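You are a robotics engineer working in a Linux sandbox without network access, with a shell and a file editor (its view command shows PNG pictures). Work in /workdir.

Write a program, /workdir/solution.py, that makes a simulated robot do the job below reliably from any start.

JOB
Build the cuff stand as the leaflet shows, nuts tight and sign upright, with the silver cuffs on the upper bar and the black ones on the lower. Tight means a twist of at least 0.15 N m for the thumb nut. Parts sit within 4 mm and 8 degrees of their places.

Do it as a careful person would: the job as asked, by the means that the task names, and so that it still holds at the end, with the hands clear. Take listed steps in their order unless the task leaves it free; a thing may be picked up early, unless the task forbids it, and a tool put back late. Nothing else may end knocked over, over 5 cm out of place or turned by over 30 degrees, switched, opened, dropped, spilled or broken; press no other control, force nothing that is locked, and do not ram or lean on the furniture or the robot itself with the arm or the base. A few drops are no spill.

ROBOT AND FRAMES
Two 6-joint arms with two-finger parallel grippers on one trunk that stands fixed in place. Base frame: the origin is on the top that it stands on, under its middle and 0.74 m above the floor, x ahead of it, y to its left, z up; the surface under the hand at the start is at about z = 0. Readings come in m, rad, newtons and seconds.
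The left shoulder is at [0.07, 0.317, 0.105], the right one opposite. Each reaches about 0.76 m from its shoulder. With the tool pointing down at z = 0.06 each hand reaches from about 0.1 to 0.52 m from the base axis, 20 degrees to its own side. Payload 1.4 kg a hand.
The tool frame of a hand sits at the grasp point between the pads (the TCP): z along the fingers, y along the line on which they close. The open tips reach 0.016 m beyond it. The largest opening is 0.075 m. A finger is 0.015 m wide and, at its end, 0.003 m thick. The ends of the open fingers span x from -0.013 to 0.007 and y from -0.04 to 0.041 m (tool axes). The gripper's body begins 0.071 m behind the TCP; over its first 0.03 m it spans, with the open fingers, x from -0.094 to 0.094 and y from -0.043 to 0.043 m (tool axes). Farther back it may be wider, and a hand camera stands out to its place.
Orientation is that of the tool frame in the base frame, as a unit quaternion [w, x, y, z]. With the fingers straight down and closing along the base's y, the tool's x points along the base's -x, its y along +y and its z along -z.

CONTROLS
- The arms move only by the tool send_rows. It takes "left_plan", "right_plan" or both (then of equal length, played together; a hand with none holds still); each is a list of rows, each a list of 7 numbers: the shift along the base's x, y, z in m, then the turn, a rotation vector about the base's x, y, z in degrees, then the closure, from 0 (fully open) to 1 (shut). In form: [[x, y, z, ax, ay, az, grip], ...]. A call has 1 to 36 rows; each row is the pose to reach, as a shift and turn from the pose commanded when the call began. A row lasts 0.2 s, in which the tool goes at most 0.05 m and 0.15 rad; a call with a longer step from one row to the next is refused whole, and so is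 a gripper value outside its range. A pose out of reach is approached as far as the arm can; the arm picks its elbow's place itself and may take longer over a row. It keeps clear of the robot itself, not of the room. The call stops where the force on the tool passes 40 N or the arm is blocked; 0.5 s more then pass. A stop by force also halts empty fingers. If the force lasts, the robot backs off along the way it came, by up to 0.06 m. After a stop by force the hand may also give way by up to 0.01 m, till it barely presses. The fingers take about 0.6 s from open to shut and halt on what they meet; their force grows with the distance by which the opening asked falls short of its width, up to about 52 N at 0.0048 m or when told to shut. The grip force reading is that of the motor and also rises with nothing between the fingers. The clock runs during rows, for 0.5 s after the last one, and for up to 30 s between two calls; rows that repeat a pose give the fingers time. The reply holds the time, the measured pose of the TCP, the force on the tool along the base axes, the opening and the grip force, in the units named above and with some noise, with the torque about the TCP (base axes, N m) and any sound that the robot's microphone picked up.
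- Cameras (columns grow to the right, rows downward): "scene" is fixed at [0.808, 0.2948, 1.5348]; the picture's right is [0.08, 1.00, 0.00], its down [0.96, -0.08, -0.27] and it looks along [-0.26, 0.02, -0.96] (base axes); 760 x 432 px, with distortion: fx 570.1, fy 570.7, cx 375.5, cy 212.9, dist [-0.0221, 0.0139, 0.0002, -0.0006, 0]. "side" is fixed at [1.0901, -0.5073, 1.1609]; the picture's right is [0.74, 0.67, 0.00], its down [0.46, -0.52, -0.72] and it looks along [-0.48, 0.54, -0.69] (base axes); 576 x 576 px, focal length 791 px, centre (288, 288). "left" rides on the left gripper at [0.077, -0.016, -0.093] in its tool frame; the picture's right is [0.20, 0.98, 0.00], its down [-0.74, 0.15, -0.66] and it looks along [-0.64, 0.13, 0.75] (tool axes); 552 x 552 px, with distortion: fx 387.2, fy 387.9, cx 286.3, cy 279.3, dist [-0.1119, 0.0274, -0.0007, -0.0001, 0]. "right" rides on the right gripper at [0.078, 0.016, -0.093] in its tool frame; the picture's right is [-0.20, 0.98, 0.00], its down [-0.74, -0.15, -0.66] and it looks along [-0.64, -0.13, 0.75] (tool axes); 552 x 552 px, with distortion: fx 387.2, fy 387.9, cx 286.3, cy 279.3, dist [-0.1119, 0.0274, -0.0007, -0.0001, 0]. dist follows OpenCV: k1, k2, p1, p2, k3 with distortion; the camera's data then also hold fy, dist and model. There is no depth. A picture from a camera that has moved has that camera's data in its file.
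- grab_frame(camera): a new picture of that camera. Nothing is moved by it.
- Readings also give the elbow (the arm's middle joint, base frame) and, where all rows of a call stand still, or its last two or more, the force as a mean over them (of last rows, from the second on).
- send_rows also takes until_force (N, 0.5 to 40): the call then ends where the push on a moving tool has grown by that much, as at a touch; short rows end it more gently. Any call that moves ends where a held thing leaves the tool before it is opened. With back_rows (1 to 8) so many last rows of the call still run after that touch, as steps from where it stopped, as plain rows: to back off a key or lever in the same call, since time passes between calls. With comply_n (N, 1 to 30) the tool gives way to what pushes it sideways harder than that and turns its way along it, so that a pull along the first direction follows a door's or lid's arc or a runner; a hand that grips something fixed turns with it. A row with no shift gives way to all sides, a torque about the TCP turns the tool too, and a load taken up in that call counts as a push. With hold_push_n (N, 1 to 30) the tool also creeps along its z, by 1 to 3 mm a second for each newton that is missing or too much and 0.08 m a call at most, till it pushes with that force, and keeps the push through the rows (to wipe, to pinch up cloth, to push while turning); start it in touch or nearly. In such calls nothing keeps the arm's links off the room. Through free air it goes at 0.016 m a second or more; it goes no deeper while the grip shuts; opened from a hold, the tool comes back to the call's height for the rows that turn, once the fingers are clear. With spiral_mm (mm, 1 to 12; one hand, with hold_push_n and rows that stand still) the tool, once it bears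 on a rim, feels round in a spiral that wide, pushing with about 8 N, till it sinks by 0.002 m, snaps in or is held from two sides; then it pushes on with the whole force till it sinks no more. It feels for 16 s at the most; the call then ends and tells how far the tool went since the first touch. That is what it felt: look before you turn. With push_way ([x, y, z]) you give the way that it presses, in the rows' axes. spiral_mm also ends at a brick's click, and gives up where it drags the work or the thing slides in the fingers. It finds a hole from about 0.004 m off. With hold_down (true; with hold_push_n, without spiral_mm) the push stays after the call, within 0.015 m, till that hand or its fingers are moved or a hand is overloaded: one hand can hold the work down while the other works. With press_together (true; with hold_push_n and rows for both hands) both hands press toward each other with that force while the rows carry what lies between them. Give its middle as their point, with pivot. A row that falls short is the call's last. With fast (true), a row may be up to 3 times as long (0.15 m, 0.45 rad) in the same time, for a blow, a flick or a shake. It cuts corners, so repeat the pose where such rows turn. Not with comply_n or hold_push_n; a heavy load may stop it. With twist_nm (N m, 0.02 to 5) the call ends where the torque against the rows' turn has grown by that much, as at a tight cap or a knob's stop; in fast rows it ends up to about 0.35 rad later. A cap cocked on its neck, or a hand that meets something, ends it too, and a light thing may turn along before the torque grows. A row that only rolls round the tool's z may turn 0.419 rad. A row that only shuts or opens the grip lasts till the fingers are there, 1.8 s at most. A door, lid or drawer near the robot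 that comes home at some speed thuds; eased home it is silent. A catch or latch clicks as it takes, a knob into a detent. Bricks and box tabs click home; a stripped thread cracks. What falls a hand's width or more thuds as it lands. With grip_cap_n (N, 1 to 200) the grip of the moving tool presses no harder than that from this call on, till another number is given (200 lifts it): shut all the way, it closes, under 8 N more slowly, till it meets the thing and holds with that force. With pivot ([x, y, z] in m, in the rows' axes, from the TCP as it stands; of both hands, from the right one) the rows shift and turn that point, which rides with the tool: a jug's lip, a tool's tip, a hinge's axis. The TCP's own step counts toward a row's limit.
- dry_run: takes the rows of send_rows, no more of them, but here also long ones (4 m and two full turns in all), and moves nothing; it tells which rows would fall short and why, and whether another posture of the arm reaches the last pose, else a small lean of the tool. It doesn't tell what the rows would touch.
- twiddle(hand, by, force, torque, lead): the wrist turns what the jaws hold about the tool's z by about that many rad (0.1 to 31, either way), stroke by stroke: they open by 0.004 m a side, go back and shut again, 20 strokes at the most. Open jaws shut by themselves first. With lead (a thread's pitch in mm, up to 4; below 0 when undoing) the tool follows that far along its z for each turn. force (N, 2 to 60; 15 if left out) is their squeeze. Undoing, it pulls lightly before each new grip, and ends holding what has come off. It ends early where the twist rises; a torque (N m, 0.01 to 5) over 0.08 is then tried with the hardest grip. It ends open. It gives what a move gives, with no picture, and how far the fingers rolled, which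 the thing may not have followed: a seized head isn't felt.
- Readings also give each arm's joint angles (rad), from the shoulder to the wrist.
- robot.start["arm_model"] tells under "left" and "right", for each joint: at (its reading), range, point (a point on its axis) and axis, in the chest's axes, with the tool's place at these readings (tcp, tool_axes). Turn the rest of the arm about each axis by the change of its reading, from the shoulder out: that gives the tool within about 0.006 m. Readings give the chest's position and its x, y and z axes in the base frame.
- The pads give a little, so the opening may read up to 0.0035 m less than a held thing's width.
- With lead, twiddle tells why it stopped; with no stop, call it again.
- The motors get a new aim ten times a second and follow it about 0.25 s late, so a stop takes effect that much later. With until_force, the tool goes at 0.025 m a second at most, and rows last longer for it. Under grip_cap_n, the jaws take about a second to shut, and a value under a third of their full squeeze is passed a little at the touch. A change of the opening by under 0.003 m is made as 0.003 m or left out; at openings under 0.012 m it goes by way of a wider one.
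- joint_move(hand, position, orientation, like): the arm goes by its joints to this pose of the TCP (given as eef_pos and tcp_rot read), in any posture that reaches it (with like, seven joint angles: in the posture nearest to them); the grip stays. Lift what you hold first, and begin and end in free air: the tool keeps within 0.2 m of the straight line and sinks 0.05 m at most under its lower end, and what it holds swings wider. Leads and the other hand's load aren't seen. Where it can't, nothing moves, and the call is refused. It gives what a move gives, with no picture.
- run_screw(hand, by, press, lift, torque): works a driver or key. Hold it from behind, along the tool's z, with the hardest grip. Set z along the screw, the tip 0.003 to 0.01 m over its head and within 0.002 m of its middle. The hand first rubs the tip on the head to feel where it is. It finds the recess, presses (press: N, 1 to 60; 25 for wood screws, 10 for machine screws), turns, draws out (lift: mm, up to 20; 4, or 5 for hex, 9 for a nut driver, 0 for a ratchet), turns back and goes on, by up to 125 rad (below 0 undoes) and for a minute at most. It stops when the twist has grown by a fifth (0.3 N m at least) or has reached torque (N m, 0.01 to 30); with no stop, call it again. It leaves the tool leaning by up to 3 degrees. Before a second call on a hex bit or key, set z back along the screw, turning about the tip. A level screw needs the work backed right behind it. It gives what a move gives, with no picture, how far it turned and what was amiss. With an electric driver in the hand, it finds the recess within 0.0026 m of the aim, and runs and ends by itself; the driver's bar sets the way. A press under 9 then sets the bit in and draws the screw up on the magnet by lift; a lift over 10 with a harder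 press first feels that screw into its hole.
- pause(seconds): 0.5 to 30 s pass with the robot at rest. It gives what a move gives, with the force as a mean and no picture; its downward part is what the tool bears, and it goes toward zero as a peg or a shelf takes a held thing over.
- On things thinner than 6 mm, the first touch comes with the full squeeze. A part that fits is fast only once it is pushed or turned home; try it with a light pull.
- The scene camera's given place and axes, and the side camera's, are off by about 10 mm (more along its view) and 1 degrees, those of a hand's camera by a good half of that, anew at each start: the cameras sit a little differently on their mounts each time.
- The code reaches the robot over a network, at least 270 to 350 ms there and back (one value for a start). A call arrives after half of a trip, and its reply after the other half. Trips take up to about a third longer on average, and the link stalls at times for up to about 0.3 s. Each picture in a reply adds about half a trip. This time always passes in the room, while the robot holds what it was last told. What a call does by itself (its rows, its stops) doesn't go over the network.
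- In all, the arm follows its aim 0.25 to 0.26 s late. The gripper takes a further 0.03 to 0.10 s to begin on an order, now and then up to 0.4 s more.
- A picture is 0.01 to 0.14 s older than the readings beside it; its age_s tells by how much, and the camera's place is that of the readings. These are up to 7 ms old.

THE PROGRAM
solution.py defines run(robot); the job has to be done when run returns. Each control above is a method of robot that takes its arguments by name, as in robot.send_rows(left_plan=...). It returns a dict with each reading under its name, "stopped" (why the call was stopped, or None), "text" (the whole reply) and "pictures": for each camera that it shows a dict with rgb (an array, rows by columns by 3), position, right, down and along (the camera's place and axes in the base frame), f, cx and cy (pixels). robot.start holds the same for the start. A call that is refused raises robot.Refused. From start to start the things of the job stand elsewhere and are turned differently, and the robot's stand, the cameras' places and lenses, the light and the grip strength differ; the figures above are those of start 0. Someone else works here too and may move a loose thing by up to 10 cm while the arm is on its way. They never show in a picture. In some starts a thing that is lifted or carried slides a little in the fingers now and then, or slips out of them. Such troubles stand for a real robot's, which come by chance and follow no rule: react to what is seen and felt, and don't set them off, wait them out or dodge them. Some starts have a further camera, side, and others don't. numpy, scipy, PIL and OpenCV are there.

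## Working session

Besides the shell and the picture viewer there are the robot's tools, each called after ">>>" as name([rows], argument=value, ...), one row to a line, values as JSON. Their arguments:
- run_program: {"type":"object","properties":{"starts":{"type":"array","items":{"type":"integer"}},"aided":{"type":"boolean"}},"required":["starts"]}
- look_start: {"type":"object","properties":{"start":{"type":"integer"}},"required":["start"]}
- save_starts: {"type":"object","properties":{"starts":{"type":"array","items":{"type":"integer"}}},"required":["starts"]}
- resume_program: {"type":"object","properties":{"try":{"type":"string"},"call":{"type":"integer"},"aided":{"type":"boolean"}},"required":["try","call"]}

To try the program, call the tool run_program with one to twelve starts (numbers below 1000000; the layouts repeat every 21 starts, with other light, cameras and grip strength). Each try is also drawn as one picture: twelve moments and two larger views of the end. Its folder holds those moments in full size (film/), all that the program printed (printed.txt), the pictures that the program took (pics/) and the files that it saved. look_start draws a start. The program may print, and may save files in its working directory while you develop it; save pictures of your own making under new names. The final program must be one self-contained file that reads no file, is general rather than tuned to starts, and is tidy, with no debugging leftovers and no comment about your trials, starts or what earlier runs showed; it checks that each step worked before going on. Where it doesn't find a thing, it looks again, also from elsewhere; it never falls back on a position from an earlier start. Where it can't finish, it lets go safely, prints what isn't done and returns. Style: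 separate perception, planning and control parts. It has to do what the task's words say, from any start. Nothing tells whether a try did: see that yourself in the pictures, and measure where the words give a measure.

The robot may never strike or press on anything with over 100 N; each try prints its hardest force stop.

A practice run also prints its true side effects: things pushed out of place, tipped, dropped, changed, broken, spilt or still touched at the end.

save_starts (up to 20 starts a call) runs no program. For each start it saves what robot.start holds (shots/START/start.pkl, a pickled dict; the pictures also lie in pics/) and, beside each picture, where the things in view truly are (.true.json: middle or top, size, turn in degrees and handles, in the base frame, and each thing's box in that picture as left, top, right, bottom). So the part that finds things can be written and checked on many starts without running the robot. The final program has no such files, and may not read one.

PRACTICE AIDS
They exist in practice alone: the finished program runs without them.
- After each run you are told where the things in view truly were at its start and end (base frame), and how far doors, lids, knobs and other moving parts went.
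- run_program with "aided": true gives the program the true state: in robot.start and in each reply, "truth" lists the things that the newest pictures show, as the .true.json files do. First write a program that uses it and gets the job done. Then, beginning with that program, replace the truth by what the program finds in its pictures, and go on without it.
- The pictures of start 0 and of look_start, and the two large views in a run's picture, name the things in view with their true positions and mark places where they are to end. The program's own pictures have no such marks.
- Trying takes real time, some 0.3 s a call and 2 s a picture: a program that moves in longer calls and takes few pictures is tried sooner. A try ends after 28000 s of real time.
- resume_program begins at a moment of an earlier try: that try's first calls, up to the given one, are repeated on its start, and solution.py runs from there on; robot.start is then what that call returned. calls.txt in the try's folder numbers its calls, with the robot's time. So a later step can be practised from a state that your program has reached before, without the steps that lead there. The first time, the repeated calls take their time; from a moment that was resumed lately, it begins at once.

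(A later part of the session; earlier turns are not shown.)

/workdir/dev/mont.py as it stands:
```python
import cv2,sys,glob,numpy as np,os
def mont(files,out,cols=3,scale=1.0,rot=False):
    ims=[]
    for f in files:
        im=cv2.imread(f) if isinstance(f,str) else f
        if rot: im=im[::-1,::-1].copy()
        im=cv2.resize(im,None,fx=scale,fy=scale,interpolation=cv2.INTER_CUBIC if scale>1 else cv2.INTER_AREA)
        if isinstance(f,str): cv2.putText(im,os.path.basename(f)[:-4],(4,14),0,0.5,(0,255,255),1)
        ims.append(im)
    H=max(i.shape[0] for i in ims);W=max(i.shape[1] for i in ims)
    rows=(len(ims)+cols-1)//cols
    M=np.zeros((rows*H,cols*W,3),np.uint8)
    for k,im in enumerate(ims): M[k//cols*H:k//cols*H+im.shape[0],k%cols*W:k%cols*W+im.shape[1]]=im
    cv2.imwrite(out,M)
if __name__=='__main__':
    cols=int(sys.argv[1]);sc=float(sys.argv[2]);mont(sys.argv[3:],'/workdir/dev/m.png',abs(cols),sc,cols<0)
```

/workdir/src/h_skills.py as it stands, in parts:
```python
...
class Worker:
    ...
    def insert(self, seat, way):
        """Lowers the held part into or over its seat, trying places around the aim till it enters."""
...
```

>>> run_program(starts=[221,222,223,224,225,226,227,228,229,230,231,233])

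```text
start 221: the program ran to its end; ended at 1564 s after 648 calls; force stops 0; side effects: none; picture: runs/052_start221/film.png
truly, at the start (base frame, m): stand base middle [0.306, 0.435, 0.022], turned -1.0 degrees; short post middle [0.31, 0.629, 0.019], turned -74.0 degrees; velvet bar middle [0.195, 0.142, 0.032], turned 103.0 degrees; black polish cuff middle [0.516, 0.181, 0.04], turned 106.0 degrees; black polish cuff middle [0.43, -0.001, 0.04], turned 0.0 degrees; tall post middle [0.24, 0.671, 0.019], turned -22.0 degrees; velvet bar middle [0.346, 0.205, 0.032], turned 87.0 degrees; silver cuff middle [0.467, 0.567, 0.04], turned 149.0 degrees; silver cuff middle [0.421, 0.783, 0.04], turned 60.0 degrees; cream sign middle [0.45, 0.47, 0.037], turned 90.0 degrees; thumb nut middle [0.437, 0.216, 0.015], turned 147.0 degrees; thumb nut middle [0.404, 0.263, 0.015], turned 22.0 degrees; green work board middle [0.355, 0.4, 0.005], turned 90.0 degrees; boxed cuff middle [0.235, -0.295, 0.034], turned 180.0 degrees; sign holder middle [0.45, 0.47, 0.016], turned 90.0 degrees
truly, at the end (base frame, m): stand base middle [0.299, 0.447, 0.022], turned -10.0 degrees; short post middle [0.295, 0.425, 0.084], turned 80.0 degrees; velvet bar middle [0.308, 0.498, 0.203], turned -10.0 degrees; black polish cuff middle [0.349, 0.416, 0.113], turned 170.0 degrees; black polish cuff middle [0.24, 0.435, 0.113], turned -10.0 degrees; tall post middle [0.308, 0.498, 0.126], turned -9.0 degrees; velvet bar middle [0.295, 0.425, 0.118], turned 170.0 degrees; silver cuff middle [0.363, 0.489, 0.198], turned 170.0 degrees; silver cuff middle [0.252, 0.508, 0.198], turned -9.0 degrees; cream sign middle [0.289, 0.384, 0.048], turned -10.0 degrees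; thumb nut middle [0.295, 0.425, 0.147], turned 170.0 degrees; thumb nut middle [0.308, 0.498, 0.232], turned 65.0 degrees; boxed cuff middle [0.235, -0.295, 0.034], turned 180.0 degrees
tall post: the arm was stopped (stopped in row 6 (left hand): the held thing left the tool; the commanded pose is now the measured one)
The cuff stand is built.

start 222: the program ran to its end; ended at 1385 s after 546 calls; force stops 0; side effects: none; picture: runs/052_start222/film.png
truly, at the start (base frame, m): stand base middle [0.295, 0.333, 0.022], turned 90.0 degrees; short post middle [0.31, 0.562, 0.019], turned -72.0 degrees; velvet bar middle [0.25, 0.063, 0.032], turned 90.0 degrees; black polish cuff middle [0.504, 0.179, 0.04], turned -127.0 degrees; black polish cuff middle [0.548, 0.053, 0.036], turned 11.0 degrees; tall post middle [0.24, 0.604, 0.019], turned -19.0 degrees; velvet bar middle [0.34, 0.063, 0.032], turned 90.0 degrees; silver cuff middle [0.508, 0.496, 0.04], turned -100.0 degrees; silver cuff middle [0.406, 0.611, 0.04], turned -108.0 degrees; cream sign middle [0.45, 0.403, 0.037], turned 90.0 degrees; thumb nut middle [0.362, 0.459, 0.015], turned -6.0 degrees; thumb nut middle [0.359, 0.54, 0.015], turned -20.0 degrees; cuff stand leaflet middle [0.07, 0.645, 0.133], turned 90.0 degrees; boxed cuff middle [0.235, -0.345, 0.034], turned 180.0 degrees; boxed cuff middle [0.235, -0.44, 0.034], turned 180.0 degrees; green work board middle [0.355, 0.333, 0.005], turned 90.0 degrees
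truly, at the end (base frame, m): stand base middle [0.306, 0.335, 0.022], turned -45.0 degrees; short post middle [0.291, 0.32, 0.084], turned -46.0 degrees; velvet bar middle [0.343, 0.372, 0.203], turned 136.0 degrees; black polish cuff middle [0.329, 0.28, 0.113], turned -47.0 degrees; black polish cuff middle [0.251, 0.36, 0.113], turned 134.0 degrees; tall post middle [0.343, 0.372, 0.126], turned -48.0 degrees; velvet bar middle [0.291, 0.32, 0.118], turned 134.0 degrees; silver cuff middle [0.302, 0.411, 0.198], turned -44.0 degrees; silver cuff middle [0.384, 0.333, 0.198], turned 136.0 degrees; cream sign middle [0.261, 0.292, 0.048], turned -45.0 degrees; thumb nut middle [0.343, 0.372, 0.232], turned 7.0 degrees; thumb nut middle [0.291, 0.32, 0.147], turned -108.0 degrees; boxed cuff middle [0.235, -0.345, 0.034], turned 180.0 degrees; boxed cuff middle [0.235, -0.44, 0.034], turned 180.0 degrees
lower nut: the silver cuff seems to have been moved
first silver cuff: the silver cuff seems to have been moved
The cuff stand is built.

start 223: the program ran to its end; ended at 1668 s after 630 calls; force stops 0; side effects: none; picture: runs/052_start223/film.png
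truly, at the start (base frame, m): stand base middle [0.348, 0.412, 0.022], turned 91.0 degrees; short post middle [0.361, 0.64, 0.019], turned -73.0 degrees; velvet bar middle [0.336, 0.086, 0.032], turned 90.0 degrees; black polish cuff middle [0.524, 0.191, 0.04], turned -94.0 degrees; black polish cuff middle [0.535, 0.094, 0.04], turned -34.0 degrees; tall post middle [0.29, 0.682, 0.019], turned -15.0 degrees; velvet bar middle [0.396, 0.142, 0.032], turned 91.0 degrees; silver cuff middle [0.423, 0.725, 0.04], turned 158.0 degrees; silver cuff middle [0.473, 0.822, 0.04], turned 37.0 degrees; cream sign middle [0.502, 0.483, 0.037], turned 91.0 degrees; thumb nut middle [0.557, 0.272, 0.015], turned 175.0 degrees; thumb nut middle [0.462, 0.282, 0.015], turned 133.0 degrees; boxed cuff middle [0.285, -0.295, 0.034], turned 180.0 degrees; green work board middle [0.408, 0.412, 0.005], turned 91.0 degrees; boxed cuff middle [0.285, -0.39, 0.034], turned 180.0 degrees; sign holder middle [0.502, 0.483, 0.016], turned 91.0 degrees
truly, at the end (base frame, m): stand base middle [0.362, 0.402, 0.022], turned -29.0 degrees; short post middle [0.352, 0.383, 0.084], turned 62.0 degrees; velvet bar middle [0.352, 0.383, 0.118], turned 150.0 degrees; black polish cuff middle [0.4, 0.355, 0.113], turned -30.0 degrees; black polish cuff middle [0.303, 0.41, 0.113], turned -29.0 degrees; tall post middle [0.388, 0.447, 0.126], turned -29.0 degrees; velvet bar middle [0.388, 0.447, 0.203], turned 151.0 degrees; silver cuff middle [0.437, 0.42, 0.198], turned 151.0 degrees; silver cuff middle [0.341, 0.473, 0.198], turned -30.0 degrees; cream sign middle [0.332, 0.346, 0.048], turned -29.0 degrees; thumb nut middle [0.352, 0.383, 0.147], turned -59.0 degrees; thumb nut middle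 [0.388, 0.447, 0.232], turned -62.0 degrees; boxed cuff middle [0.285, -0.295, 0.034], turned 180.0 degrees; boxed cuff middle [0.285, -0.39, 0.034], turned 180.0 degrees
The cuff stand is built.

start 224: the program ran to its end; ended at 1445 s after 559 calls; force stops 0; side effects: none; picture: runs/052_start224/film.png
truly, at the start (base frame, m): stand base middle [0.349, 0.398, 0.022], turned 90.0 degrees; short post middle [0.363, 0.627, 0.019], turned -74.0 degrees; velvet bar middle [0.197, 0.164, 0.027], turned 64.0 degrees; black polish cuff middle [0.525, 0.372, 0.04], turned -14.0 degrees; black polish cuff middle [0.483, 0.121, 0.04], turned 128.0 degrees; tall post middle [0.293, 0.669, 0.019], turned -21.0 degrees; velvet bar middle [0.395, 0.128, 0.032], turned 90.0 degrees; silver cuff middle [0.559, 0.626, 0.04], turned 45.0 degrees; silver cuff middle [0.405, 0.775, 0.04], turned -13.0 degrees; cream sign middle [0.504, 0.469, 0.037], turned 90.0 degrees; thumb nut middle [0.517, 0.02, 0.015], turned -177.0 degrees; thumb nut middle [0.572, 0.212, 0.015], turned 148.0 degrees; cuff stand leaflet middle [0.07, 0.625, 0.133], turned 92.0 degrees; boxed cuff middle [0.285, -0.295, 0.034], turned 180.0 degrees; boxed cuff middle [0.285, -0.39, 0.034], turned 180.0 degrees; green work board middle [0.409, 0.398, 0.005], turned 90.0 degrees
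truly, at the end (base frame, m): stand base middle [0.327, 0.425, 0.022], turned -99.0 degrees; short post middle [0.305, 0.429, 0.084], turned 81.0 degrees; velvet bar middle [0.305, 0.429, 0.118], turned -99.0 degrees; black polish cuff middle [0.314, 0.484, 0.113], turned -99.0 degrees; black polish cuff middle [0.296, 0.373, 0.113], turned 81.0 degrees; tall post middle [0.378, 0.417, 0.126], turned 81.0 degrees; velvet bar middle [0.378, 0.417, 0.203], turned 80.0 degrees; silver cuff middle [0.368, 0.363, 0.198], turned 80.0 degrees; silver cuff middle [0.387, 0.472, 0.198], turned -100.0 degrees; cream sign middle [0.265, 0.435, 0.048], turned 81.0 degrees; thumb nut middle [0.378, 0.417, 0.232], turned -176.0 degrees; thumb nut middle [0.305, 0.429, 0.147], turned -155.0 degrees; boxed cuff middle [0.285, -0.295, 0.034], turned 180.0 degrees; boxed cuff middle [0.285, -0.39, 0.034], turned 180.0 degrees
The cuff stand is built.

start 225: the program ran to its end; ended at 1538 s after 607 calls; force stops 0; side effects: none; picture: runs/052_start225/film.png
truly, at the start (base frame, m): stand base middle [0.298, 0.399, 0.022], turned 90.0 degrees; short post middle [0.313, 0.628, 0.019], turned -77.0 degrees; velvet bar middle [0.166, 0.291, 0.027], turned 89.0 degrees; black polish cuff middle [0.525, 0.226, 0.04], turned -111.0 degrees; black polish cuff middle [0.523, 0.138, 0.04], turned 29.0 degrees; tall post middle [0.242, 0.67, 0.019], turned -28.0 degrees; velvet bar middle [0.356, 0.172, 0.032], turned -165.0 degrees; silver cuff middle [0.455, 0.77, 0.04], turned 137.0 degrees; silver cuff middle [0.527, 0.585, 0.04], turned 18.0 degrees; cream sign middle [0.453, 0.47, 0.037], turned 90.0 degrees; thumb nut middle [0.402, 0.266, 0.015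], turned -121.0 degrees; thumb nut middle [0.538, 0.456, 0.011], turned -26.0 degrees; green work board middle [0.358, 0.399, 0.005], turned 90.0 degrees; boxed cuff middle [0.235, -0.295, 0.034], turned 180.0 degrees; boxed cuff middle [0.235, -0.39, 0.034], turned 180.0 degrees; sign holder middle [0.453, 0.47, 0.016], turned 90.0 degrees
truly, at the end (base frame, m): stand base middle [0.333, 0.394, 0.022], turned -39.0 degrees; short post middle [0.32, 0.377, 0.084], turned -37.0 degrees; velvet bar middle [0.319, 0.377, 0.118], turned -38.0 degrees; black polish cuff middle [0.364, 0.343, 0.113], turned -38.0 degrees; black polish cuff middle [0.274, 0.412, 0.113], turned -38.0 degrees; tall post middle [0.366, 0.435, 0.126], turned -39.0 degrees; velvet bar middle [0.366, 0.435, 0.203], turned 139.0 degrees; silver cuff middle [0.408, 0.398, 0.198], turned 139.0 degrees; silver cuff middle [0.326, 0.47, 0.198], turned -41.0 degrees; cream sign middle [0.292, 0.345, 0.047], turned -39.0 degrees; thumb nut middle [0.366, 0.435, 0.232], turned 141.0 degrees; thumb nut middle [0.32, 0.377, 0.147], turned 40.0 degrees; boxed cuff middle [0.235, -0.295, 0.034], turned 180.0 degrees; boxed cuff middle [0.235, -0.39, 0.034], turned 180.0 degrees
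The cuff stand is built.

start 226: the program ran to its end; ended at 387 s after 133 calls; force stops 0; side effects: none; picture: runs/052_start226/film.png
truly, at the start (base frame, m): stand base middle [0.272, 0.316, 0.022], turned -8.0 degrees; short post middle [0.322, 0.582, 0.019], turned -66.0 degrees; velvet bar middle [0.258, 0.084, 0.032], turned 90.0 degrees; black polish cuff middle [0.504, 0.135, 0.04], turned -179.0 degrees; black polish cuff middle [0.427, 0.101, 0.04], turned -115.0 degrees; tall post middle [0.252, 0.625, 0.019], turned -7.0 degrees; velvet bar middle [0.348, 0.083, 0.032], turned 90.0 degrees; silver cuff middle [0.509, 0.567, 0.04], turned 156.0 degrees; silver cuff middle [0.491, 0.687, 0.04], turned 69.0 degrees; cream sign middle [0.46, 0.422, 0.037], turned 90.0 degrees; thumb nut middle [0.52, 0.005, 0.015], turned -87.0 degrees; thumb nut middle [0.5, 0.208, 0.015], turned 16.0 degrees; green work board middle [0.365, 0.353, 0.005], turned 90.0 degrees; sign holder middle [0.46, 0.422, 0.016], turned 90.0 degrees; boxed cuff middle [0.235, -0.345, 0.034], turned 180.0 degrees; boxed cuff middle [0.235, -0.44, 0.034], turned 180.0 degrees
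truly, at the end (base frame, m): stand base middle [0.35, 0.328, 0.022], turned -35.0 degrees; short post middle [0.337, 0.31, 0.084], turned -35.0 degrees; velvet bar middle [0.258, 0.084, 0.032], turned 90.0 degrees; black polish cuff middle [0.504, 0.135, 0.04], turned -179.0 degrees; black polish cuff middle [0.427, 0.101, 0.04], turned -115.0 degrees; tall post middle [0.264, 0.53, 0.019], turned -162.0 degrees; velvet bar middle [0.348, 0.083, 0.032], turned 90.0 degrees; silver cuff middle [0.509, 0.567, 0.04], turned 156.0 degrees; silver cuff middle [0.385, 0.583, 0.04], turned 7.0 degrees; cream sign middle [0.314, 0.278, 0.047], turned -35.0 degrees; thumb nut middle [0.52, 0.005, 0.015], turned -87.0 degrees; thumb nut middle [0.5, 0.208, 0.015], turned 16.0 degrees; boxed cuff middle [0.235, -0.345, 0.034], turned 180.0 degrees; boxed cuff middle [0.235, -0.44, 0.034], turned 180.0 degrees
tall post: the tall post is not where it was
tall post: there is no way to take the tall post
tall post: there is no way to take the tall post
tall post: there is no way to take the tall post
tall post: there is no way to take the tall post
tall post: there is no way to take the tall post
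tall post: there is no way to take the tall post
tall post: there is no way to take the tall post
tall post: there is no way to take the tall post
tall post: there is no way to take the tall post
tall post: there is no way to take the tall post
tall post: there is no way to take the tall post
Not done: tall post, lower bar, upper bar, lower nut, upper nut, first silver cuff, second silver cuff, first black cuff, second black cuff, last check

start 227: the program ran to its end; ended at 1518 s after 646 calls; force stops 0; side effects: none; picture: runs/052_start227/film.png
truly, at the start (base frame, m): stand base middle [0.307, 0.321, 0.022], turned 92.0 degrees; short post middle [0.315, 0.55, 0.019], turned -67.0 degrees; velvet bar middle [0.292, 0.052, 0.032], turned -88.0 degrees; black polish cuff middle [0.456, 0.076, 0.04], turned 89.0 degrees; black polish cuff middle [0.207, -0.028, 0.04], turned 176.0 degrees; tall post middle [0.244, 0.59, 0.019], turned -9.0 degrees; velvet bar middle [0.376, 0.032, 0.032], turned -85.0 degrees; silver cuff middle [0.372, 0.525, 0.04], turned -159.0 degrees; silver cuff middle [0.451, 0.706, 0.04], turned 142.0 degrees; cream sign middle [0.46, 0.395, 0.037], turned 92.0 degrees; thumb nut middle [0.428, 0.185, 0.015], turned -60.0 degrees; thumb nut middle [0.461, -0.032, 0.015], turned 111.0 degrees; cuff stand leaflet middle [0.036, 0.65, 0.133], turned 91.0 degrees; boxed cuff middle [0.235, -0.345, 0.034], turned 180.0 degrees; boxed cuff middle [0.235, -0.44, 0.034], turned 180.0 degrees; green work board middle [0.367, 0.322, 0.005], turned 92.0 degrees
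truly, at the end (base frame, m): stand base middle [0.327, 0.31, 0.022], turned -33.0 degrees; short post middle [0.315, 0.291, 0.084], turned -35.0 degrees; velvet bar middle [0.315, 0.291, 0.118], turned -35.0 degrees; black polish cuff middle [0.36, 0.26, 0.113], turned 145.0 degrees; black polish cuff middle [0.269, 0.324, 0.113], turned -36.0 degrees; tall post middle [0.355, 0.353, 0.126], turned -34.0 degrees; velvet bar middle [0.355, 0.353, 0.203], turned -34.0 degrees; silver cuff middle [0.401, 0.323, 0.198], turned 146.0 degrees; silver cuff middle [0.311, 0.383, 0.198], turned 146.0 degrees; cream sign middle [0.292, 0.257, 0.048], turned -33.0 degrees; thumb nut middle [0.355, 0.353, 0.232], turned 54.0 degrees; thumb nut middle [0.315, 0.291, 0.147], turned 143.0 degrees; boxed cuff middle [0.235, -0.345, 0.034], turned 180.0 degrees; boxed cuff middle [0.235, -0.44, 0.034], turned 180.0 degrees
short post: there is no way to take the short post
The cuff stand is built.

start 228: the program ran to its end; ended at 1427 s after 583 calls; force stops 0; side effects: none; picture: runs/052_start228/film.png
truly, at the start (base frame, m): stand base middle [0.297, 0.322, 0.022], turned 83.0 degrees; short post middle [0.31, 0.579, 0.019], turned -74.0 degrees; velvet bar middle [0.25, 0.08, 0.032], turned 90.0 degrees; black polish cuff middle [0.431, -0.036, 0.04], turned -121.0 degrees; black polish cuff middle [0.465, 0.182, 0.04], turned -126.0 degrees; tall post middle [0.24, 0.621, 0.019], turned -14.0 degrees; velvet bar middle [0.34, 0.08, 0.032], turned 90.0 degrees; silver cuff middle [0.536, 0.594, 0.038], turned -144.0 degrees; silver cuff middle [0.485, 0.741, 0.04], turned 177.0 degrees; cream sign middle [0.45, 0.42, 0.037], turned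 90.0 degrees; thumb nut middle [0.515, 0.291, 0.015], turned 60.0 degrees; thumb nut middle [0.419, 0.488, 0.015], turned -159.0 degrees; green work board middle [0.355, 0.35, 0.005], turned 90.0 degrees; sign holder middle [0.45, 0.42, 0.016], turned 90.0 degrees; boxed cuff middle [0.235, -0.345, 0.034], turned 180.0 degrees; boxed cuff middle [0.235, -0.44, 0.034], turned 180.0 degrees
truly, at the end (base frame, m): stand base middle [0.32, 0.335, 0.022], turned -38.0 degrees; short post middle [0.307, 0.318, 0.084], turned -38.0 degrees; velvet bar middle [0.352, 0.376, 0.203], turned 142.0 degrees; black polish cuff middle [0.349, 0.282, 0.113], turned -40.0 degrees; black polish cuff middle [0.264, 0.354, 0.113], turned -38.0 degrees; tall post middle [0.352, 0.376, 0.126], turned -38.0 degrees; velvet bar middle [0.307, 0.318, 0.118], turned 140.0 degrees; silver cuff middle [0.309, 0.411, 0.198], turned 142.0 degrees; silver cuff middle [0.397, 0.342, 0.198], turned 142.0 degrees; cream sign middle [0.281, 0.284, 0.047], turned -38.0 degrees; thumb nut middle [0.352, 0.376, 0.232], turned 176.0 degrees; thumb nut middle [0.307, 0.318, 0.147], turned -112.0 degrees; boxed cuff middle [0.235, -0.345, 0.034], turned 180.0 degrees; boxed cuff middle [0.235, -0.44, 0.034], turned 180.0 degrees
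tall post: the arm was stopped (stopped in row 4 (left hand): the held thing left the tool; the commanded pose is now the measured one)
The cuff stand is built.

start 229: the program ran to its end; ended at 1518 s after 618 calls; force stops 0; side effects: none; picture: runs/052_start229/film.png
truly, at the start (base frame, m): stand base middle [0.295, 0.35, 0.022], turned 90.0 degrees; short post middle [0.31, 0.579, 0.019], turned -73.0 degrees; velvet bar middle [0.213, 0.105, 0.032], turned 105.0 degrees; black polish cuff middle [0.49, 0.138, 0.04], turned 1.0 degrees; black polish cuff middle [0.404, 0.047, 0.04], turned -5.0 degrees; tall post middle [0.24, 0.621, 0.019], turned -14.0 degrees; velvet bar middle [0.34, 0.08, 0.032], turned 90.0 degrees; silver cuff middle [0.379, 0.528, 0.04], turned -35.0 degrees; silver cuff middle [0.508, 0.55, 0.04], turned 166.0 degrees; cream sign middle [0.45, 0.42, 0.037], turned 90.0 degrees; thumb nut middle [0.519, 0.36, 0.015], turned -161.0 degrees; thumb nut middle [0.503, -0.003, 0.015], turned 33.0 degrees; green work board middle [0.355, 0.35, 0.005], turned 90.0 degrees; sign holder middle [0.45, 0.42, 0.016], turned 90.0 degrees; boxed cuff middle [0.235, -0.345, 0.034], turned 180.0 degrees; boxed cuff middle [0.235, -0.44, 0.034], turned 180.0 degrees
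truly, at the end (base frame, m): stand base middle [0.336, 0.346, 0.022], turned -48.0 degrees; short post middle [0.32, 0.331, 0.084], turned -49.0 degrees; velvet bar middle [0.375, 0.38, 0.203], turned 131.0 degrees; black polish cuff middle [0.285, 0.371, 0.113], turned 132.0 degrees; black polish cuff middle [0.357, 0.289, 0.113], turned -50.0 degrees; tall post middle [0.375, 0.38, 0.126], turned -47.0 degrees; velvet bar middle [0.32, 0.331, 0.118], turned 132.0 degrees; silver cuff middle [0.339, 0.421, 0.198], turned -48.0 degrees; silver cuff middle [0.412, 0.338, 0.198], turned 131.0 degrees; cream sign middle [0.29, 0.304, 0.048], turned -48.0 degrees; thumb nut middle [0.32, 0.331, 0.147], turned -78.0 degrees; thumb nut middle [0.375, 0.38, 0.232], turned 51.0 degrees; boxed cuff middle [0.235, -0.345, 0.034], turned 180.0 degrees; boxed cuff middle [0.235, -0.44, 0.034], turned 180.0 degrees
The cuff stand is built.

start 230: the program ran to its end; ended at 1475 s after 593 calls; force stops 0; side effects: none; picture: runs/052_start230/film.png
truly, at the start (base frame, m): stand base middle [0.306, 0.349, 0.022], turned 180.0 degrees; short post middle [0.31, 0.629, 0.019], turned -77.0 degrees; velvet bar middle [0.219, 0.068, 0.032], turned 115.0 degrees; black polish cuff middle [0.458, 0.227, 0.04], turned 37.0 degrees; black polish cuff middle [0.502, 0.008, 0.04], turned -47.0 degrees; tall post middle [0.24, 0.671, 0.019], turned -8.0 degrees; velvet bar middle [0.34, 0.13, 0.032], turned 90.0 degrees; silver cuff middle [0.517, 0.55, 0.04], turned 12.0 degrees; silver cuff middle [0.424, 0.773, 0.04], turned 59.0 degrees; cream sign middle [0.45, 0.47, 0.037], turned 90.0 degrees; thumb nut middle [0.488, 0.148, 0.015], turned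 -136.0 degrees; thumb nut middle [0.515, 0.398, 0.015], turned 19.0 degrees; green work board middle [0.355, 0.4, 0.005], turned 90.0 degrees; boxed cuff middle [0.235, -0.295, 0.034], turned 180.0 degrees; boxed cuff middle [0.235, -0.39, 0.034], turned 180.0 degrees; sign holder middle [0.45, 0.47, 0.016], turned 90.0 degrees
truly, at the end (base frame, m): stand base middle [0.295, 0.407, 0.022], turned -110.0 degrees; short post middle [0.274, 0.415, 0.084], turned 68.0 degrees; velvet bar middle [0.344, 0.389, 0.203], turned -109.0 degrees; black polish cuff middle [0.255, 0.363, 0.113], turned 69.0 degrees; black polish cuff middle [0.293, 0.466, 0.113], turned 70.0 degrees; tall post middle [0.344, 0.389, 0.126], turned 70.0 degrees; velvet bar middle [0.274, 0.415, 0.118], turned -111.0 degrees; silver cuff middle [0.362, 0.442, 0.198], turned 71.0 degrees; silver cuff middle [0.325, 0.337, 0.198], turned 71.0 degrees; cream sign middle [0.234, 0.429, 0.048], turned 70.0 degrees; thumb nut middle [0.344, 0.389, 0.232], turned -103.0 degrees; thumb nut middle [0.274, 0.415, 0.147], turned 119.0 degrees; boxed cuff middle [0.235, -0.295, 0.034], turned 180.0 degrees; boxed cuff middle [0.235, -0.39, 0.034], turned 180.0 degrees
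The cuff stand is built.

start 231: the program ran to its end; ended at 1449 s after 581 calls; force stops 0; side effects: none; picture: runs/052_start231/film.png
truly, at the start (base frame, m): stand base middle [0.247, 0.296, 0.022], turned 7.0 degrees; short post middle [0.313, 0.571, 0.019], turned -63.0 degrees; velvet bar middle [0.166, 0.052, 0.027], turned 84.0 degrees; black polish cuff middle [0.45, -0.063, 0.04], turned 140.0 degrees; black polish cuff middle [0.453, 0.029, 0.04], turned 91.0 degrees; tall post middle [0.242, 0.613, 0.019], turned -7.0 degrees; velvet bar middle [0.394, 0.102, 0.032], turned 6.0 degrees; silver cuff middle [0.483, 0.523, 0.04], turned 90.0 degrees; silver cuff middle [0.513, 0.716, 0.04], turned -57.0 degrees; cream sign middle [0.454, 0.414, 0.037], turned 91.0 degrees; thumb nut middle [0.518, 0.427, 0.015], turned -145.0 degrees; thumb nut middle [0.428, 0.189, 0.015], turned -6.0 degrees; cuff stand leaflet middle [0.072, 0.639, 0.133], turned 89.0 degrees; boxed cuff middle [0.235, -0.345, 0.034], turned 180.0 degrees; boxed cuff middle [0.235, -0.44, 0.034], turned 180.0 degrees; green work board middle [0.36, 0.343, 0.005], turned 91.0 degrees
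truly, at the end (base frame, m): stand base middle [0.349, 0.306, 0.022], turned -49.0 degrees; short post middle [0.332, 0.292, 0.084], turned -49.0 degrees; velvet bar middle [0.387, 0.341, 0.203], turned 129.0 degrees; black polish cuff middle [0.297, 0.332, 0.113], turned 130.0 degrees; black polish cuff middle [0.368, 0.25, 0.113], turned 130.0 degrees; tall post middle [0.387, 0.341, 0.126], turned -46.0 degrees; velvet bar middle [0.332, 0.291, 0.118], turned -49.0 degrees; silver cuff middle [0.423, 0.297, 0.198], turned -51.0 degrees; silver cuff middle [0.353, 0.383, 0.198], turned -51.0 degrees; cream sign middle [0.302, 0.264, 0.048], turned -49.0 degrees; thumb nut middle [0.387, 0.341, 0.232], turned 173.0 degrees; thumb nut middle [0.332, 0.292, 0.147], turned -146.0 degrees; boxed cuff middle [0.235, -0.345, 0.034], turned 180.0 degrees; boxed cuff middle [0.235, -0.44, 0.034], turned 180.0 degrees
second silver cuff: the silver cuff lies otherwise than it seemed
The cuff stand is built.

start 233: the program ran to its end; ended at 1568 s after 626 calls; force stops 0; side effects: none; picture: runs/052_start233/film.png
truly, at the start (base frame, m): stand base middle [0.286, 0.338, 0.022], turned -72.0 degrees; short post middle [0.31, 0.579, 0.019], turned -71.0 degrees; velvet bar middle [0.19, 0.071, 0.032], turned 114.0 degrees; black polish cuff middle [0.524, -0.009, 0.04], turned -178.0 degrees; black polish cuff middle [0.521, 0.297, 0.04], turned 128.0 degrees; tall post middle [0.24, 0.621, 0.019], turned -13.0 degrees; velvet bar middle [0.342, -0.022, 0.032], turned 115.0 degrees; silver cuff middle [0.452, 0.633, 0.04], turned -101.0 degrees; silver cuff middle [0.377, 0.744, 0.04], turned -114.0 degrees; cream sign middle [0.45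, 0.42, 0.037], turned 90.0 degrees; thumb nut middle [0.498, 0.498, 0.015], turned -150.0 degrees; thumb nut middle [0.52, 0.101, 0.015], turned 131.0 degrees; cuff stand leaflet middle [0.036, 0.616, 0.133], turned 93.0 degrees; green work board middle [0.355, 0.35, 0.005], turned 90.0 degrees; sign holder middle [0.45, 0.42, 0.016], turned 90.0 degrees
truly, at the end (base frame, m): stand base middle [0.345, 0.266, 0.022], turned -52.0 degrees; short post middle [0.328, 0.252, 0.084], turned 38.0 degrees; velvet bar middle [0.386, 0.298, 0.203], turned 128.0 degrees; black polish cuff middle [0.362, 0.209, 0.113], turned 128.0 degrees; black polish cuff middle [0.293, 0.297, 0.113], turned 129.0 degrees; tall post middle [0.386, 0.298, 0.126], turned -53.0 degrees; velvet bar middle [0.328, 0.252, 0.118], turned 128.0 degrees; silver cuff middle [0.42, 0.253, 0.198], turned 127.0 degrees; silver cuff middle [0.352, 0.342, 0.198], turned 128.0 degrees; cream sign middle [0.294, 0.227, 0.047], turned -52.0 degrees; thumb nut middle [0.386, 0.298, 0.232], turned -122.0 degrees; thumb nut middle [0.328, 0.252, 0.147], turned 139.0 degrees; sign holder middle [0.452, 0.42, 0.016], turned 90.0 degrees; green work board middle [0.355, 0.35, 0.005], turned 90.0 degrees; cuff stand leaflet middle [0.036, 0.616, 0.133], turned 93.0 degrees
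The cuff stand is built.
```

```bash
cd /workdir; cp solution.py old/solution_052.py; cp -r src old/src_052
cat > dev/m52.py <<'EOF'
import numpy as np
# base, short, tall, lower bar, upper bar, black x2, silver x2, sign, lower nut, upper nut  (x y z yaw)
D={221:"299 447 22 -10;295 425 84 80;308 498 126 -9;295 425 118 170;308 498 203 -10;349 416 113 170;240 435 113 -10;363 489 198 170;252 508 198 -9;289 384 48 -10;295 425 147 0;308 498 232 0",
222:"306 335 22 -45;291 320 84 -46;343 372 126 -48;291 320 118 134;343 372 203 136;329 280 113 -47;251 360 113 134;302 411 198 -44;384 333 198 136;261 292 48 -45;291 320 147 0;343 372 232 0",
223:"362 402 22 -29;352 383 84 62;388 447 126 -29;352 383 118 150;388 447 203 151;400 355 113 -30;303 410 113 -29;437 420 198 151;341 473 198 -30;332 346 48 -29;352 383 147 0;388 447 232 0",
224:"327 425 22 -99;305 429 84 81;378 417 126 81;305 429 118 -99;378 417 203 80;314 484 113 -99;296 373 113 81;368 363 198 80;387 472 198 -100;265 435 48 81;305 429 147 0;378 417 232 0",
225:"333 394 22 -39;320 377 84 -37;366 435 126 -39;319 377 118 -38;366 435 203 139;364 343 113 -38;274 412 113 -38;408 398 198 139;326 470 198 -41;292 345 47 -39;320 377 147 0;366 435 232 0",
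227:"327 310 22 -33;315 291 84 -35;355 353 126 -34;315 291 118 -35;355 353 203 -34;360 260 113 145;269 324 113 -36;401 323 198 146;311 383 198 146;292 257 48 -33;315 291 147 0;355 353 232 0",
228:"320 335 22 -38;307 318 84 -38;352 376 126 -38;307 318 118 140;352 376 203 142;349 282 113 -40;264 354 113 -38;309 411 198 142;397 342 198 142;281 284 47 -38;307 318 147 0;352 376 232 0",
229:"336 346 22 -48;320 331 84 -49;375 380 126 -47;320 331 118 132;375 380 203 131;285 371 113 132;357 289 113 -50;339 421 198 -48;412 338 198 131;290 304 48 -48;320 331 147 0;375 380 232 0",
230:"295 407 22 -110;274 415 84 68;344 389 126 70;274 415 118 -111;344 389 203 -109;255 363 113 69;293 466 113 70;362 442 198 71;325 337 198 71;234 429 48 70;274 415 147 0;344 389 232 0",
231:"349 306 22 -49;332 292 84 -49;387 341 126 -46;332 291 118 -49;387 341 203 129;297 332 113 130;368 250 113 130;423 297 198 -51;353 383 198 -51;302 264 48 -49;332 292 147 0;387 341 232 0",
233:"345 266 22 -52;328 252 84 38;386 298 126 -53;328 252 118 128;386 298 203 128;362 209 113 128;293 297 113 129;420 253 198 127;352 342 198 128;294 227 47 -52;328 252 147 0;386 298 232 0"}
def measure(D):
  N='short tall lbar ubar B B S S sign lnut unut'.split()
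  W=[(0,-22.2,84),(0,51.95,126),(0,-22.2,118),(0,51.95,203),(56,-22.2,113),(56,-22.2,113),(56,51.95,198),(56,51.95,198),(0,-63.2,47.5),(0,-22.2,147),(0,51.95,232)]
  for s,t in D.items():
    A=np.array([r.split() for r in t.split(';')],float); a=np.radians(A[0,3]); R=np.array([[np.cos(a),np.sin(a)],[-np.sin(a),np.cos(a)]])
    L=np.c_[(A[1:,:2]-A[0,:2])@R.T,A[1:,2]]; assert L[4,0]*L[5,0]<0 and L[6,0]*L[7,0]<0
    L[4:8,0]=np.abs(L[4:8,0]); e=np.linalg.norm(L-W,axis=1); y=(A[1:10,3]-A[0,3]+45)%90-45
    print(s,'worst %.1f mm (%s)  worst turn %.0f deg'%(e.max(),N[e.argmax()],np.abs(y).max()),' cuffs',np.round(L[4:8,0],1))
if __name__=='__main__': measure(D)
EOF
python3 dev/m52.py; ls runs/052_start221 runs/052_start221/film; python3 -c "
import cv2;print(cv2.imread('/workdir/runs/052_start221/film.png').shape)"
```

```text
221 worst 1.4 mm (B)  worst turn 1 deg  cuffs [54.6 56.  55.7 56.9]
222 worst 1.9 mm (S)  worst turn 3 deg  cuffs [55.2 56.6 56.6 56.6]
223 worst 3.2 mm (S)  worst turn 1 deg  cuffs [56.  55.5 56.9 52.8]
224 worst 2.1 mm (S)  worst turn 1 deg  cuffs [56.2 56.2 54.8 55.8]
225 worst 3.8 mm (S)  worst turn 2 deg  cuffs [56.2 57.2 55.8 53.3]
227 worst 2.9 mm (S)  worst turn 3 deg  cuffs [54.9 56.3 55.  53.2]
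228 worst 2.7 mm (B)  worst turn 2 deg  cuffs [55.5 55.8 55.5 56.4]
229 worst 3.5 mm (B)  worst turn 2 deg  cuffs [52.7 56.4 53.7 56.8]
230 worst 1.7 mm (sign)  worst turn 2 deg  cuffs [55.  54.8 55.8 55.5]
231 worst 2.3 mm (B)  worst turn 3 deg  cuffs [53.7 54.7 55.3 55.5]
233 worst 1.3 mm (sign)  worst turn 1 deg  cuffs [55.4 56.4 56.4 55.6]
runs/052_start221:
calls.txt
film
film.png
pics
printed.txt
solution.py

runs/052_start221/film:
00_0s.png
01_144s.png
02_191s.png
03_315s.png
04_485s.png
05_654s.png
06_816s.png
07_1033s.png
08_1293s.png
09_1430s.png
10_1472s.png
11_1564s.png
(1000, 1280, 3)
```

View /workdir/runs/052_start226/film.png

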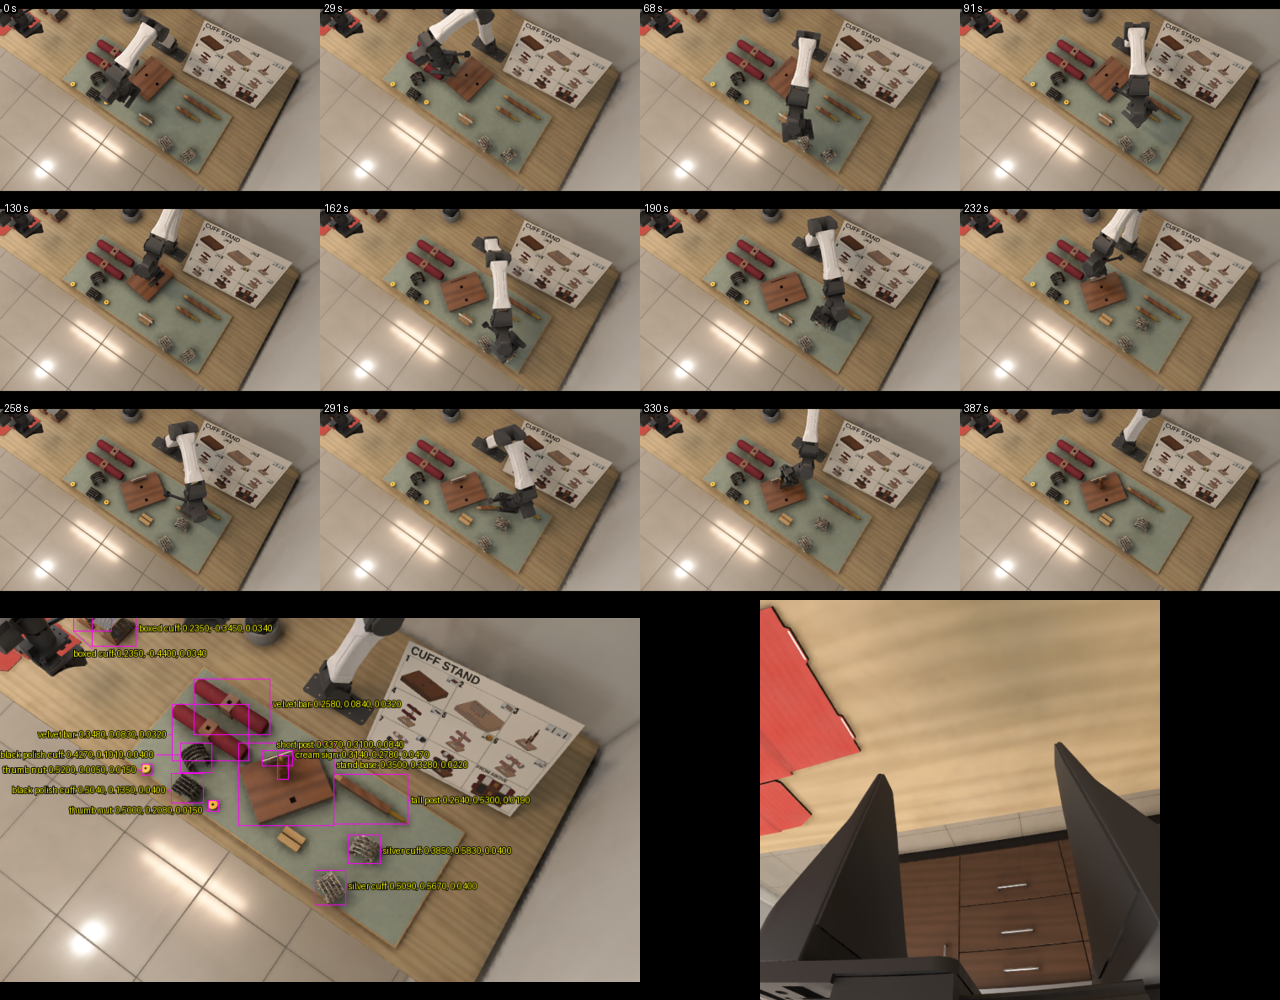

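```bash
cd /workdir; cat > /tmp/ends.py <<'EOF'
import cv2,glob,sys; sys.path.insert(0,'/workdir/dev')
from mont import mont
ims=[]
for d in sorted(glob.glob('/workdir/runs/%s_start*'%sys.argv[1])):
    im=cv2.imread(sorted(glob.glob(d+'/film/*.png'))[-1]); h,w=im.shape[:2]; im=im[:, int(w*.2):int(w*.85)].copy()
    cv2.putText(im,d.split('start')[-1],(6,24),0,.8,(0,255,255),2); ims.append(im)
mont(ims,'/workdir/dev/m.png',4,480/ims[0].shape[1])
EOF
python3 /tmp/ends.py 052
```

```text
(no output)
```

View /workdir/dev/m.png

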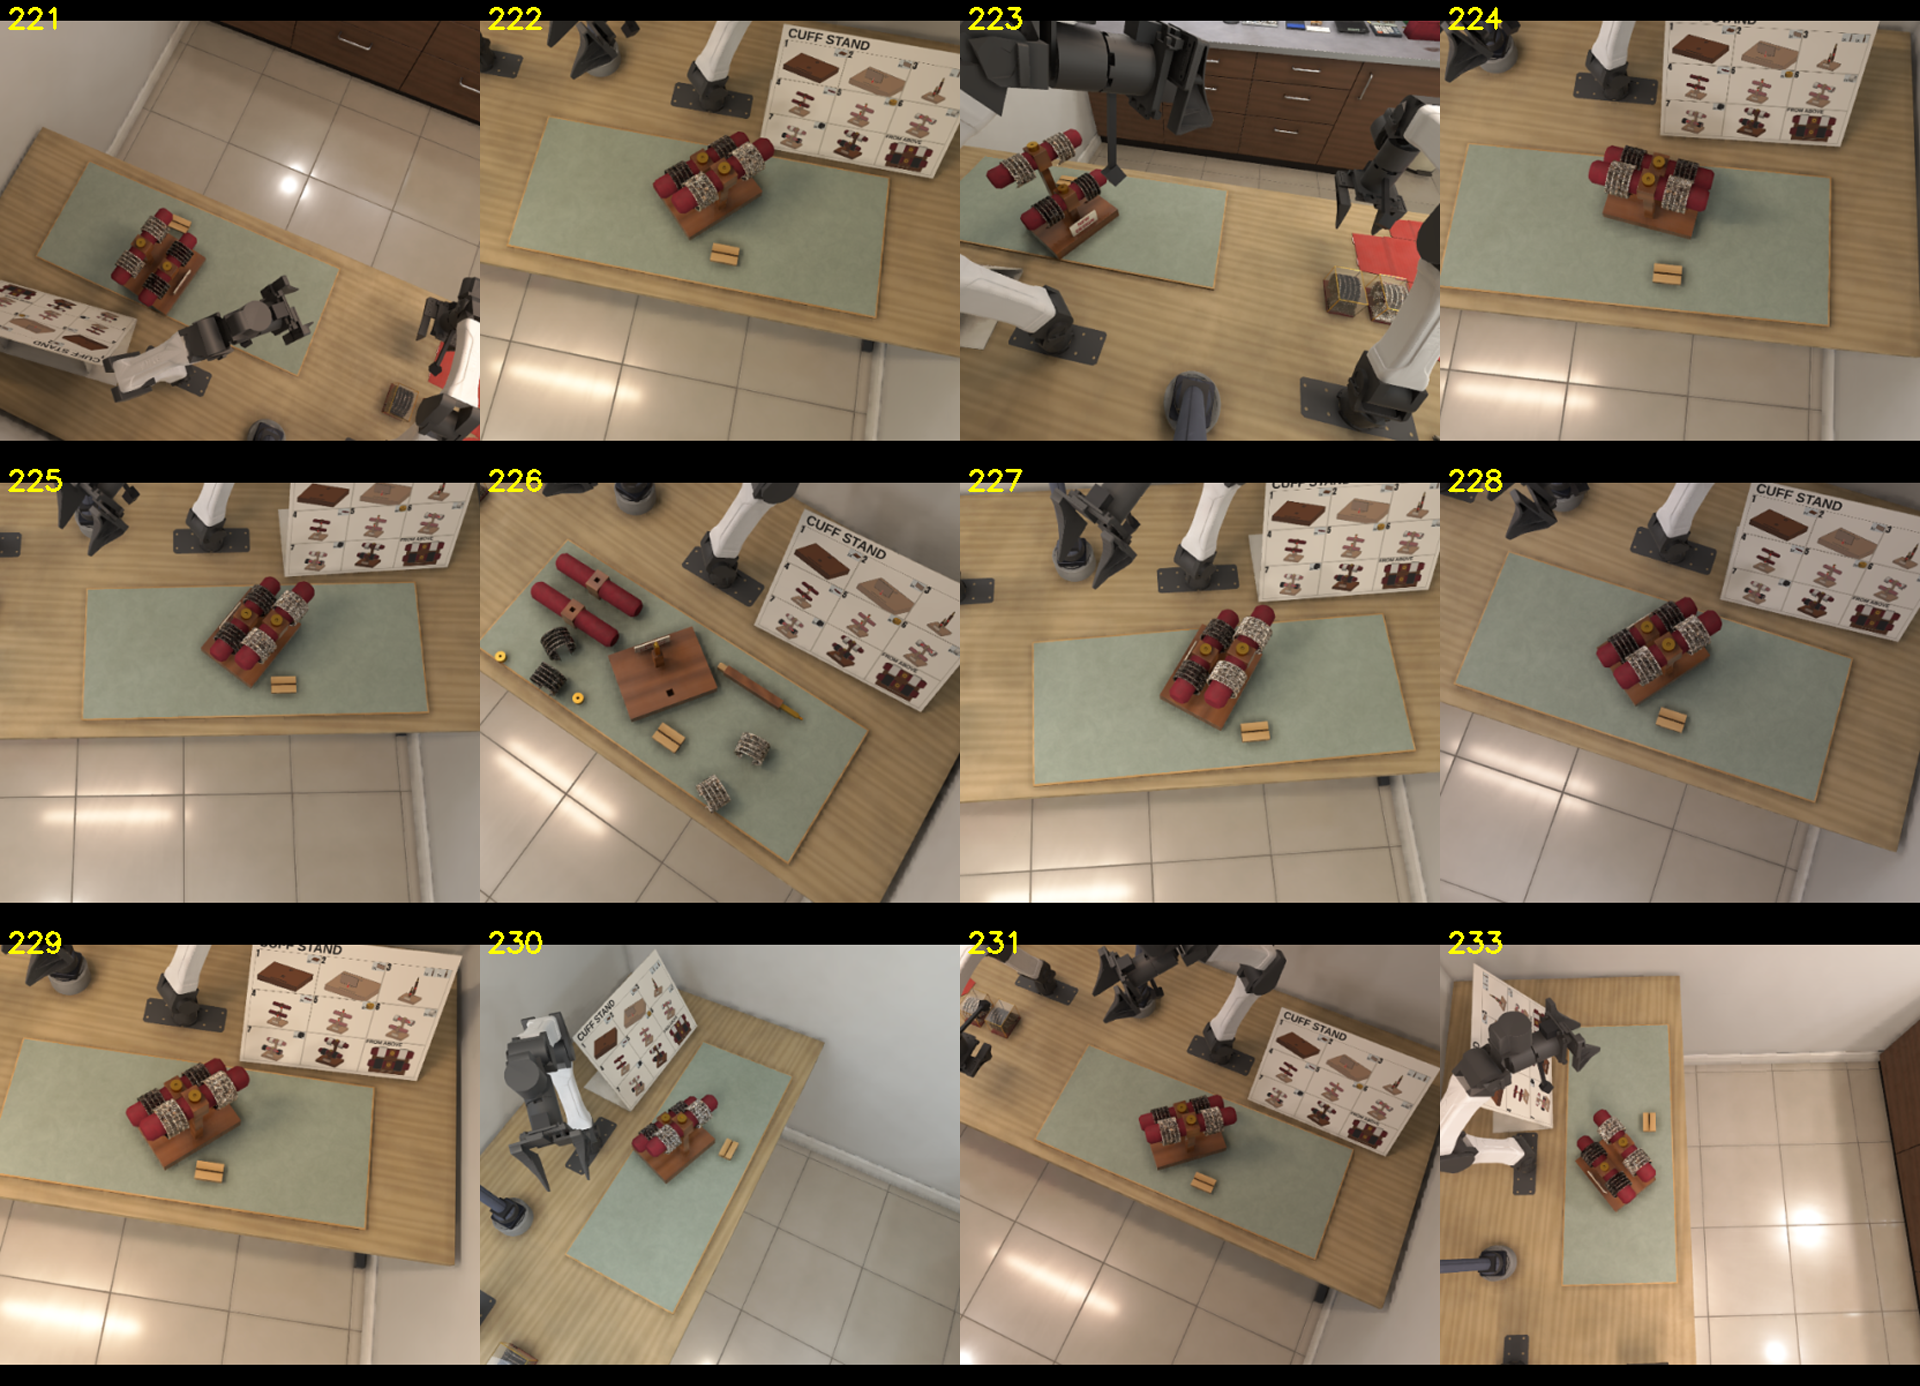

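```bash
cd /workdir/runs/052_start226; tail -32 calls.txt | tr '\n' ';'; echo; ls pics | grep png | tail -16 | tr '\n' ' '; cd pics; python3 /workdir/dev/mont.py 4 0.62 $(ls *.png | tail -12)
```

```text
102 291.0 s grab_frame;103 292.2 s grab_frame;104 295.0 s send_rows;105 296.3 s send_rows;106 297.9 s send_rows;107 299.4 s send_rows;108 301.3 s send_rows;109 301.6 s grab_frame;110 311.5 s send_rows;111 312.6 s send_rows;112 313.0 s grab_frame;113 314.2 s grab_frame;114 316.9 s send_rows;115 318.2 s send_rows;116 319.4 s send_rows;117 319.8 s grab_frame;118 322.7 s send_rows;119 324.2 s send_rows;120 325.7 s send_rows;121 326.0 s grab_frame;122 328.5 s send_rows;123 329.8 s send_rows;124 331.6 s send_rows;125 332.0 s grab_frame;126 342.2 s send_rows;127 342.6 s grab_frame;128 343.6 s grab_frame;129 347.1 s send_rows;130 347.4 s grab_frame;131 351.5 s send_rows;132 351.8 s grab_frame;133 386.8 s send_rows;
109_left.png 112_scene.png 113_left.png 119_left.png 122_scene.png 123_left.png 129_left.png 133_scene.png 134_left.png 138_left.png 142_left.png 147_left.png 149_scene.png 150_left.png 152_left.png 154_left.png 
```

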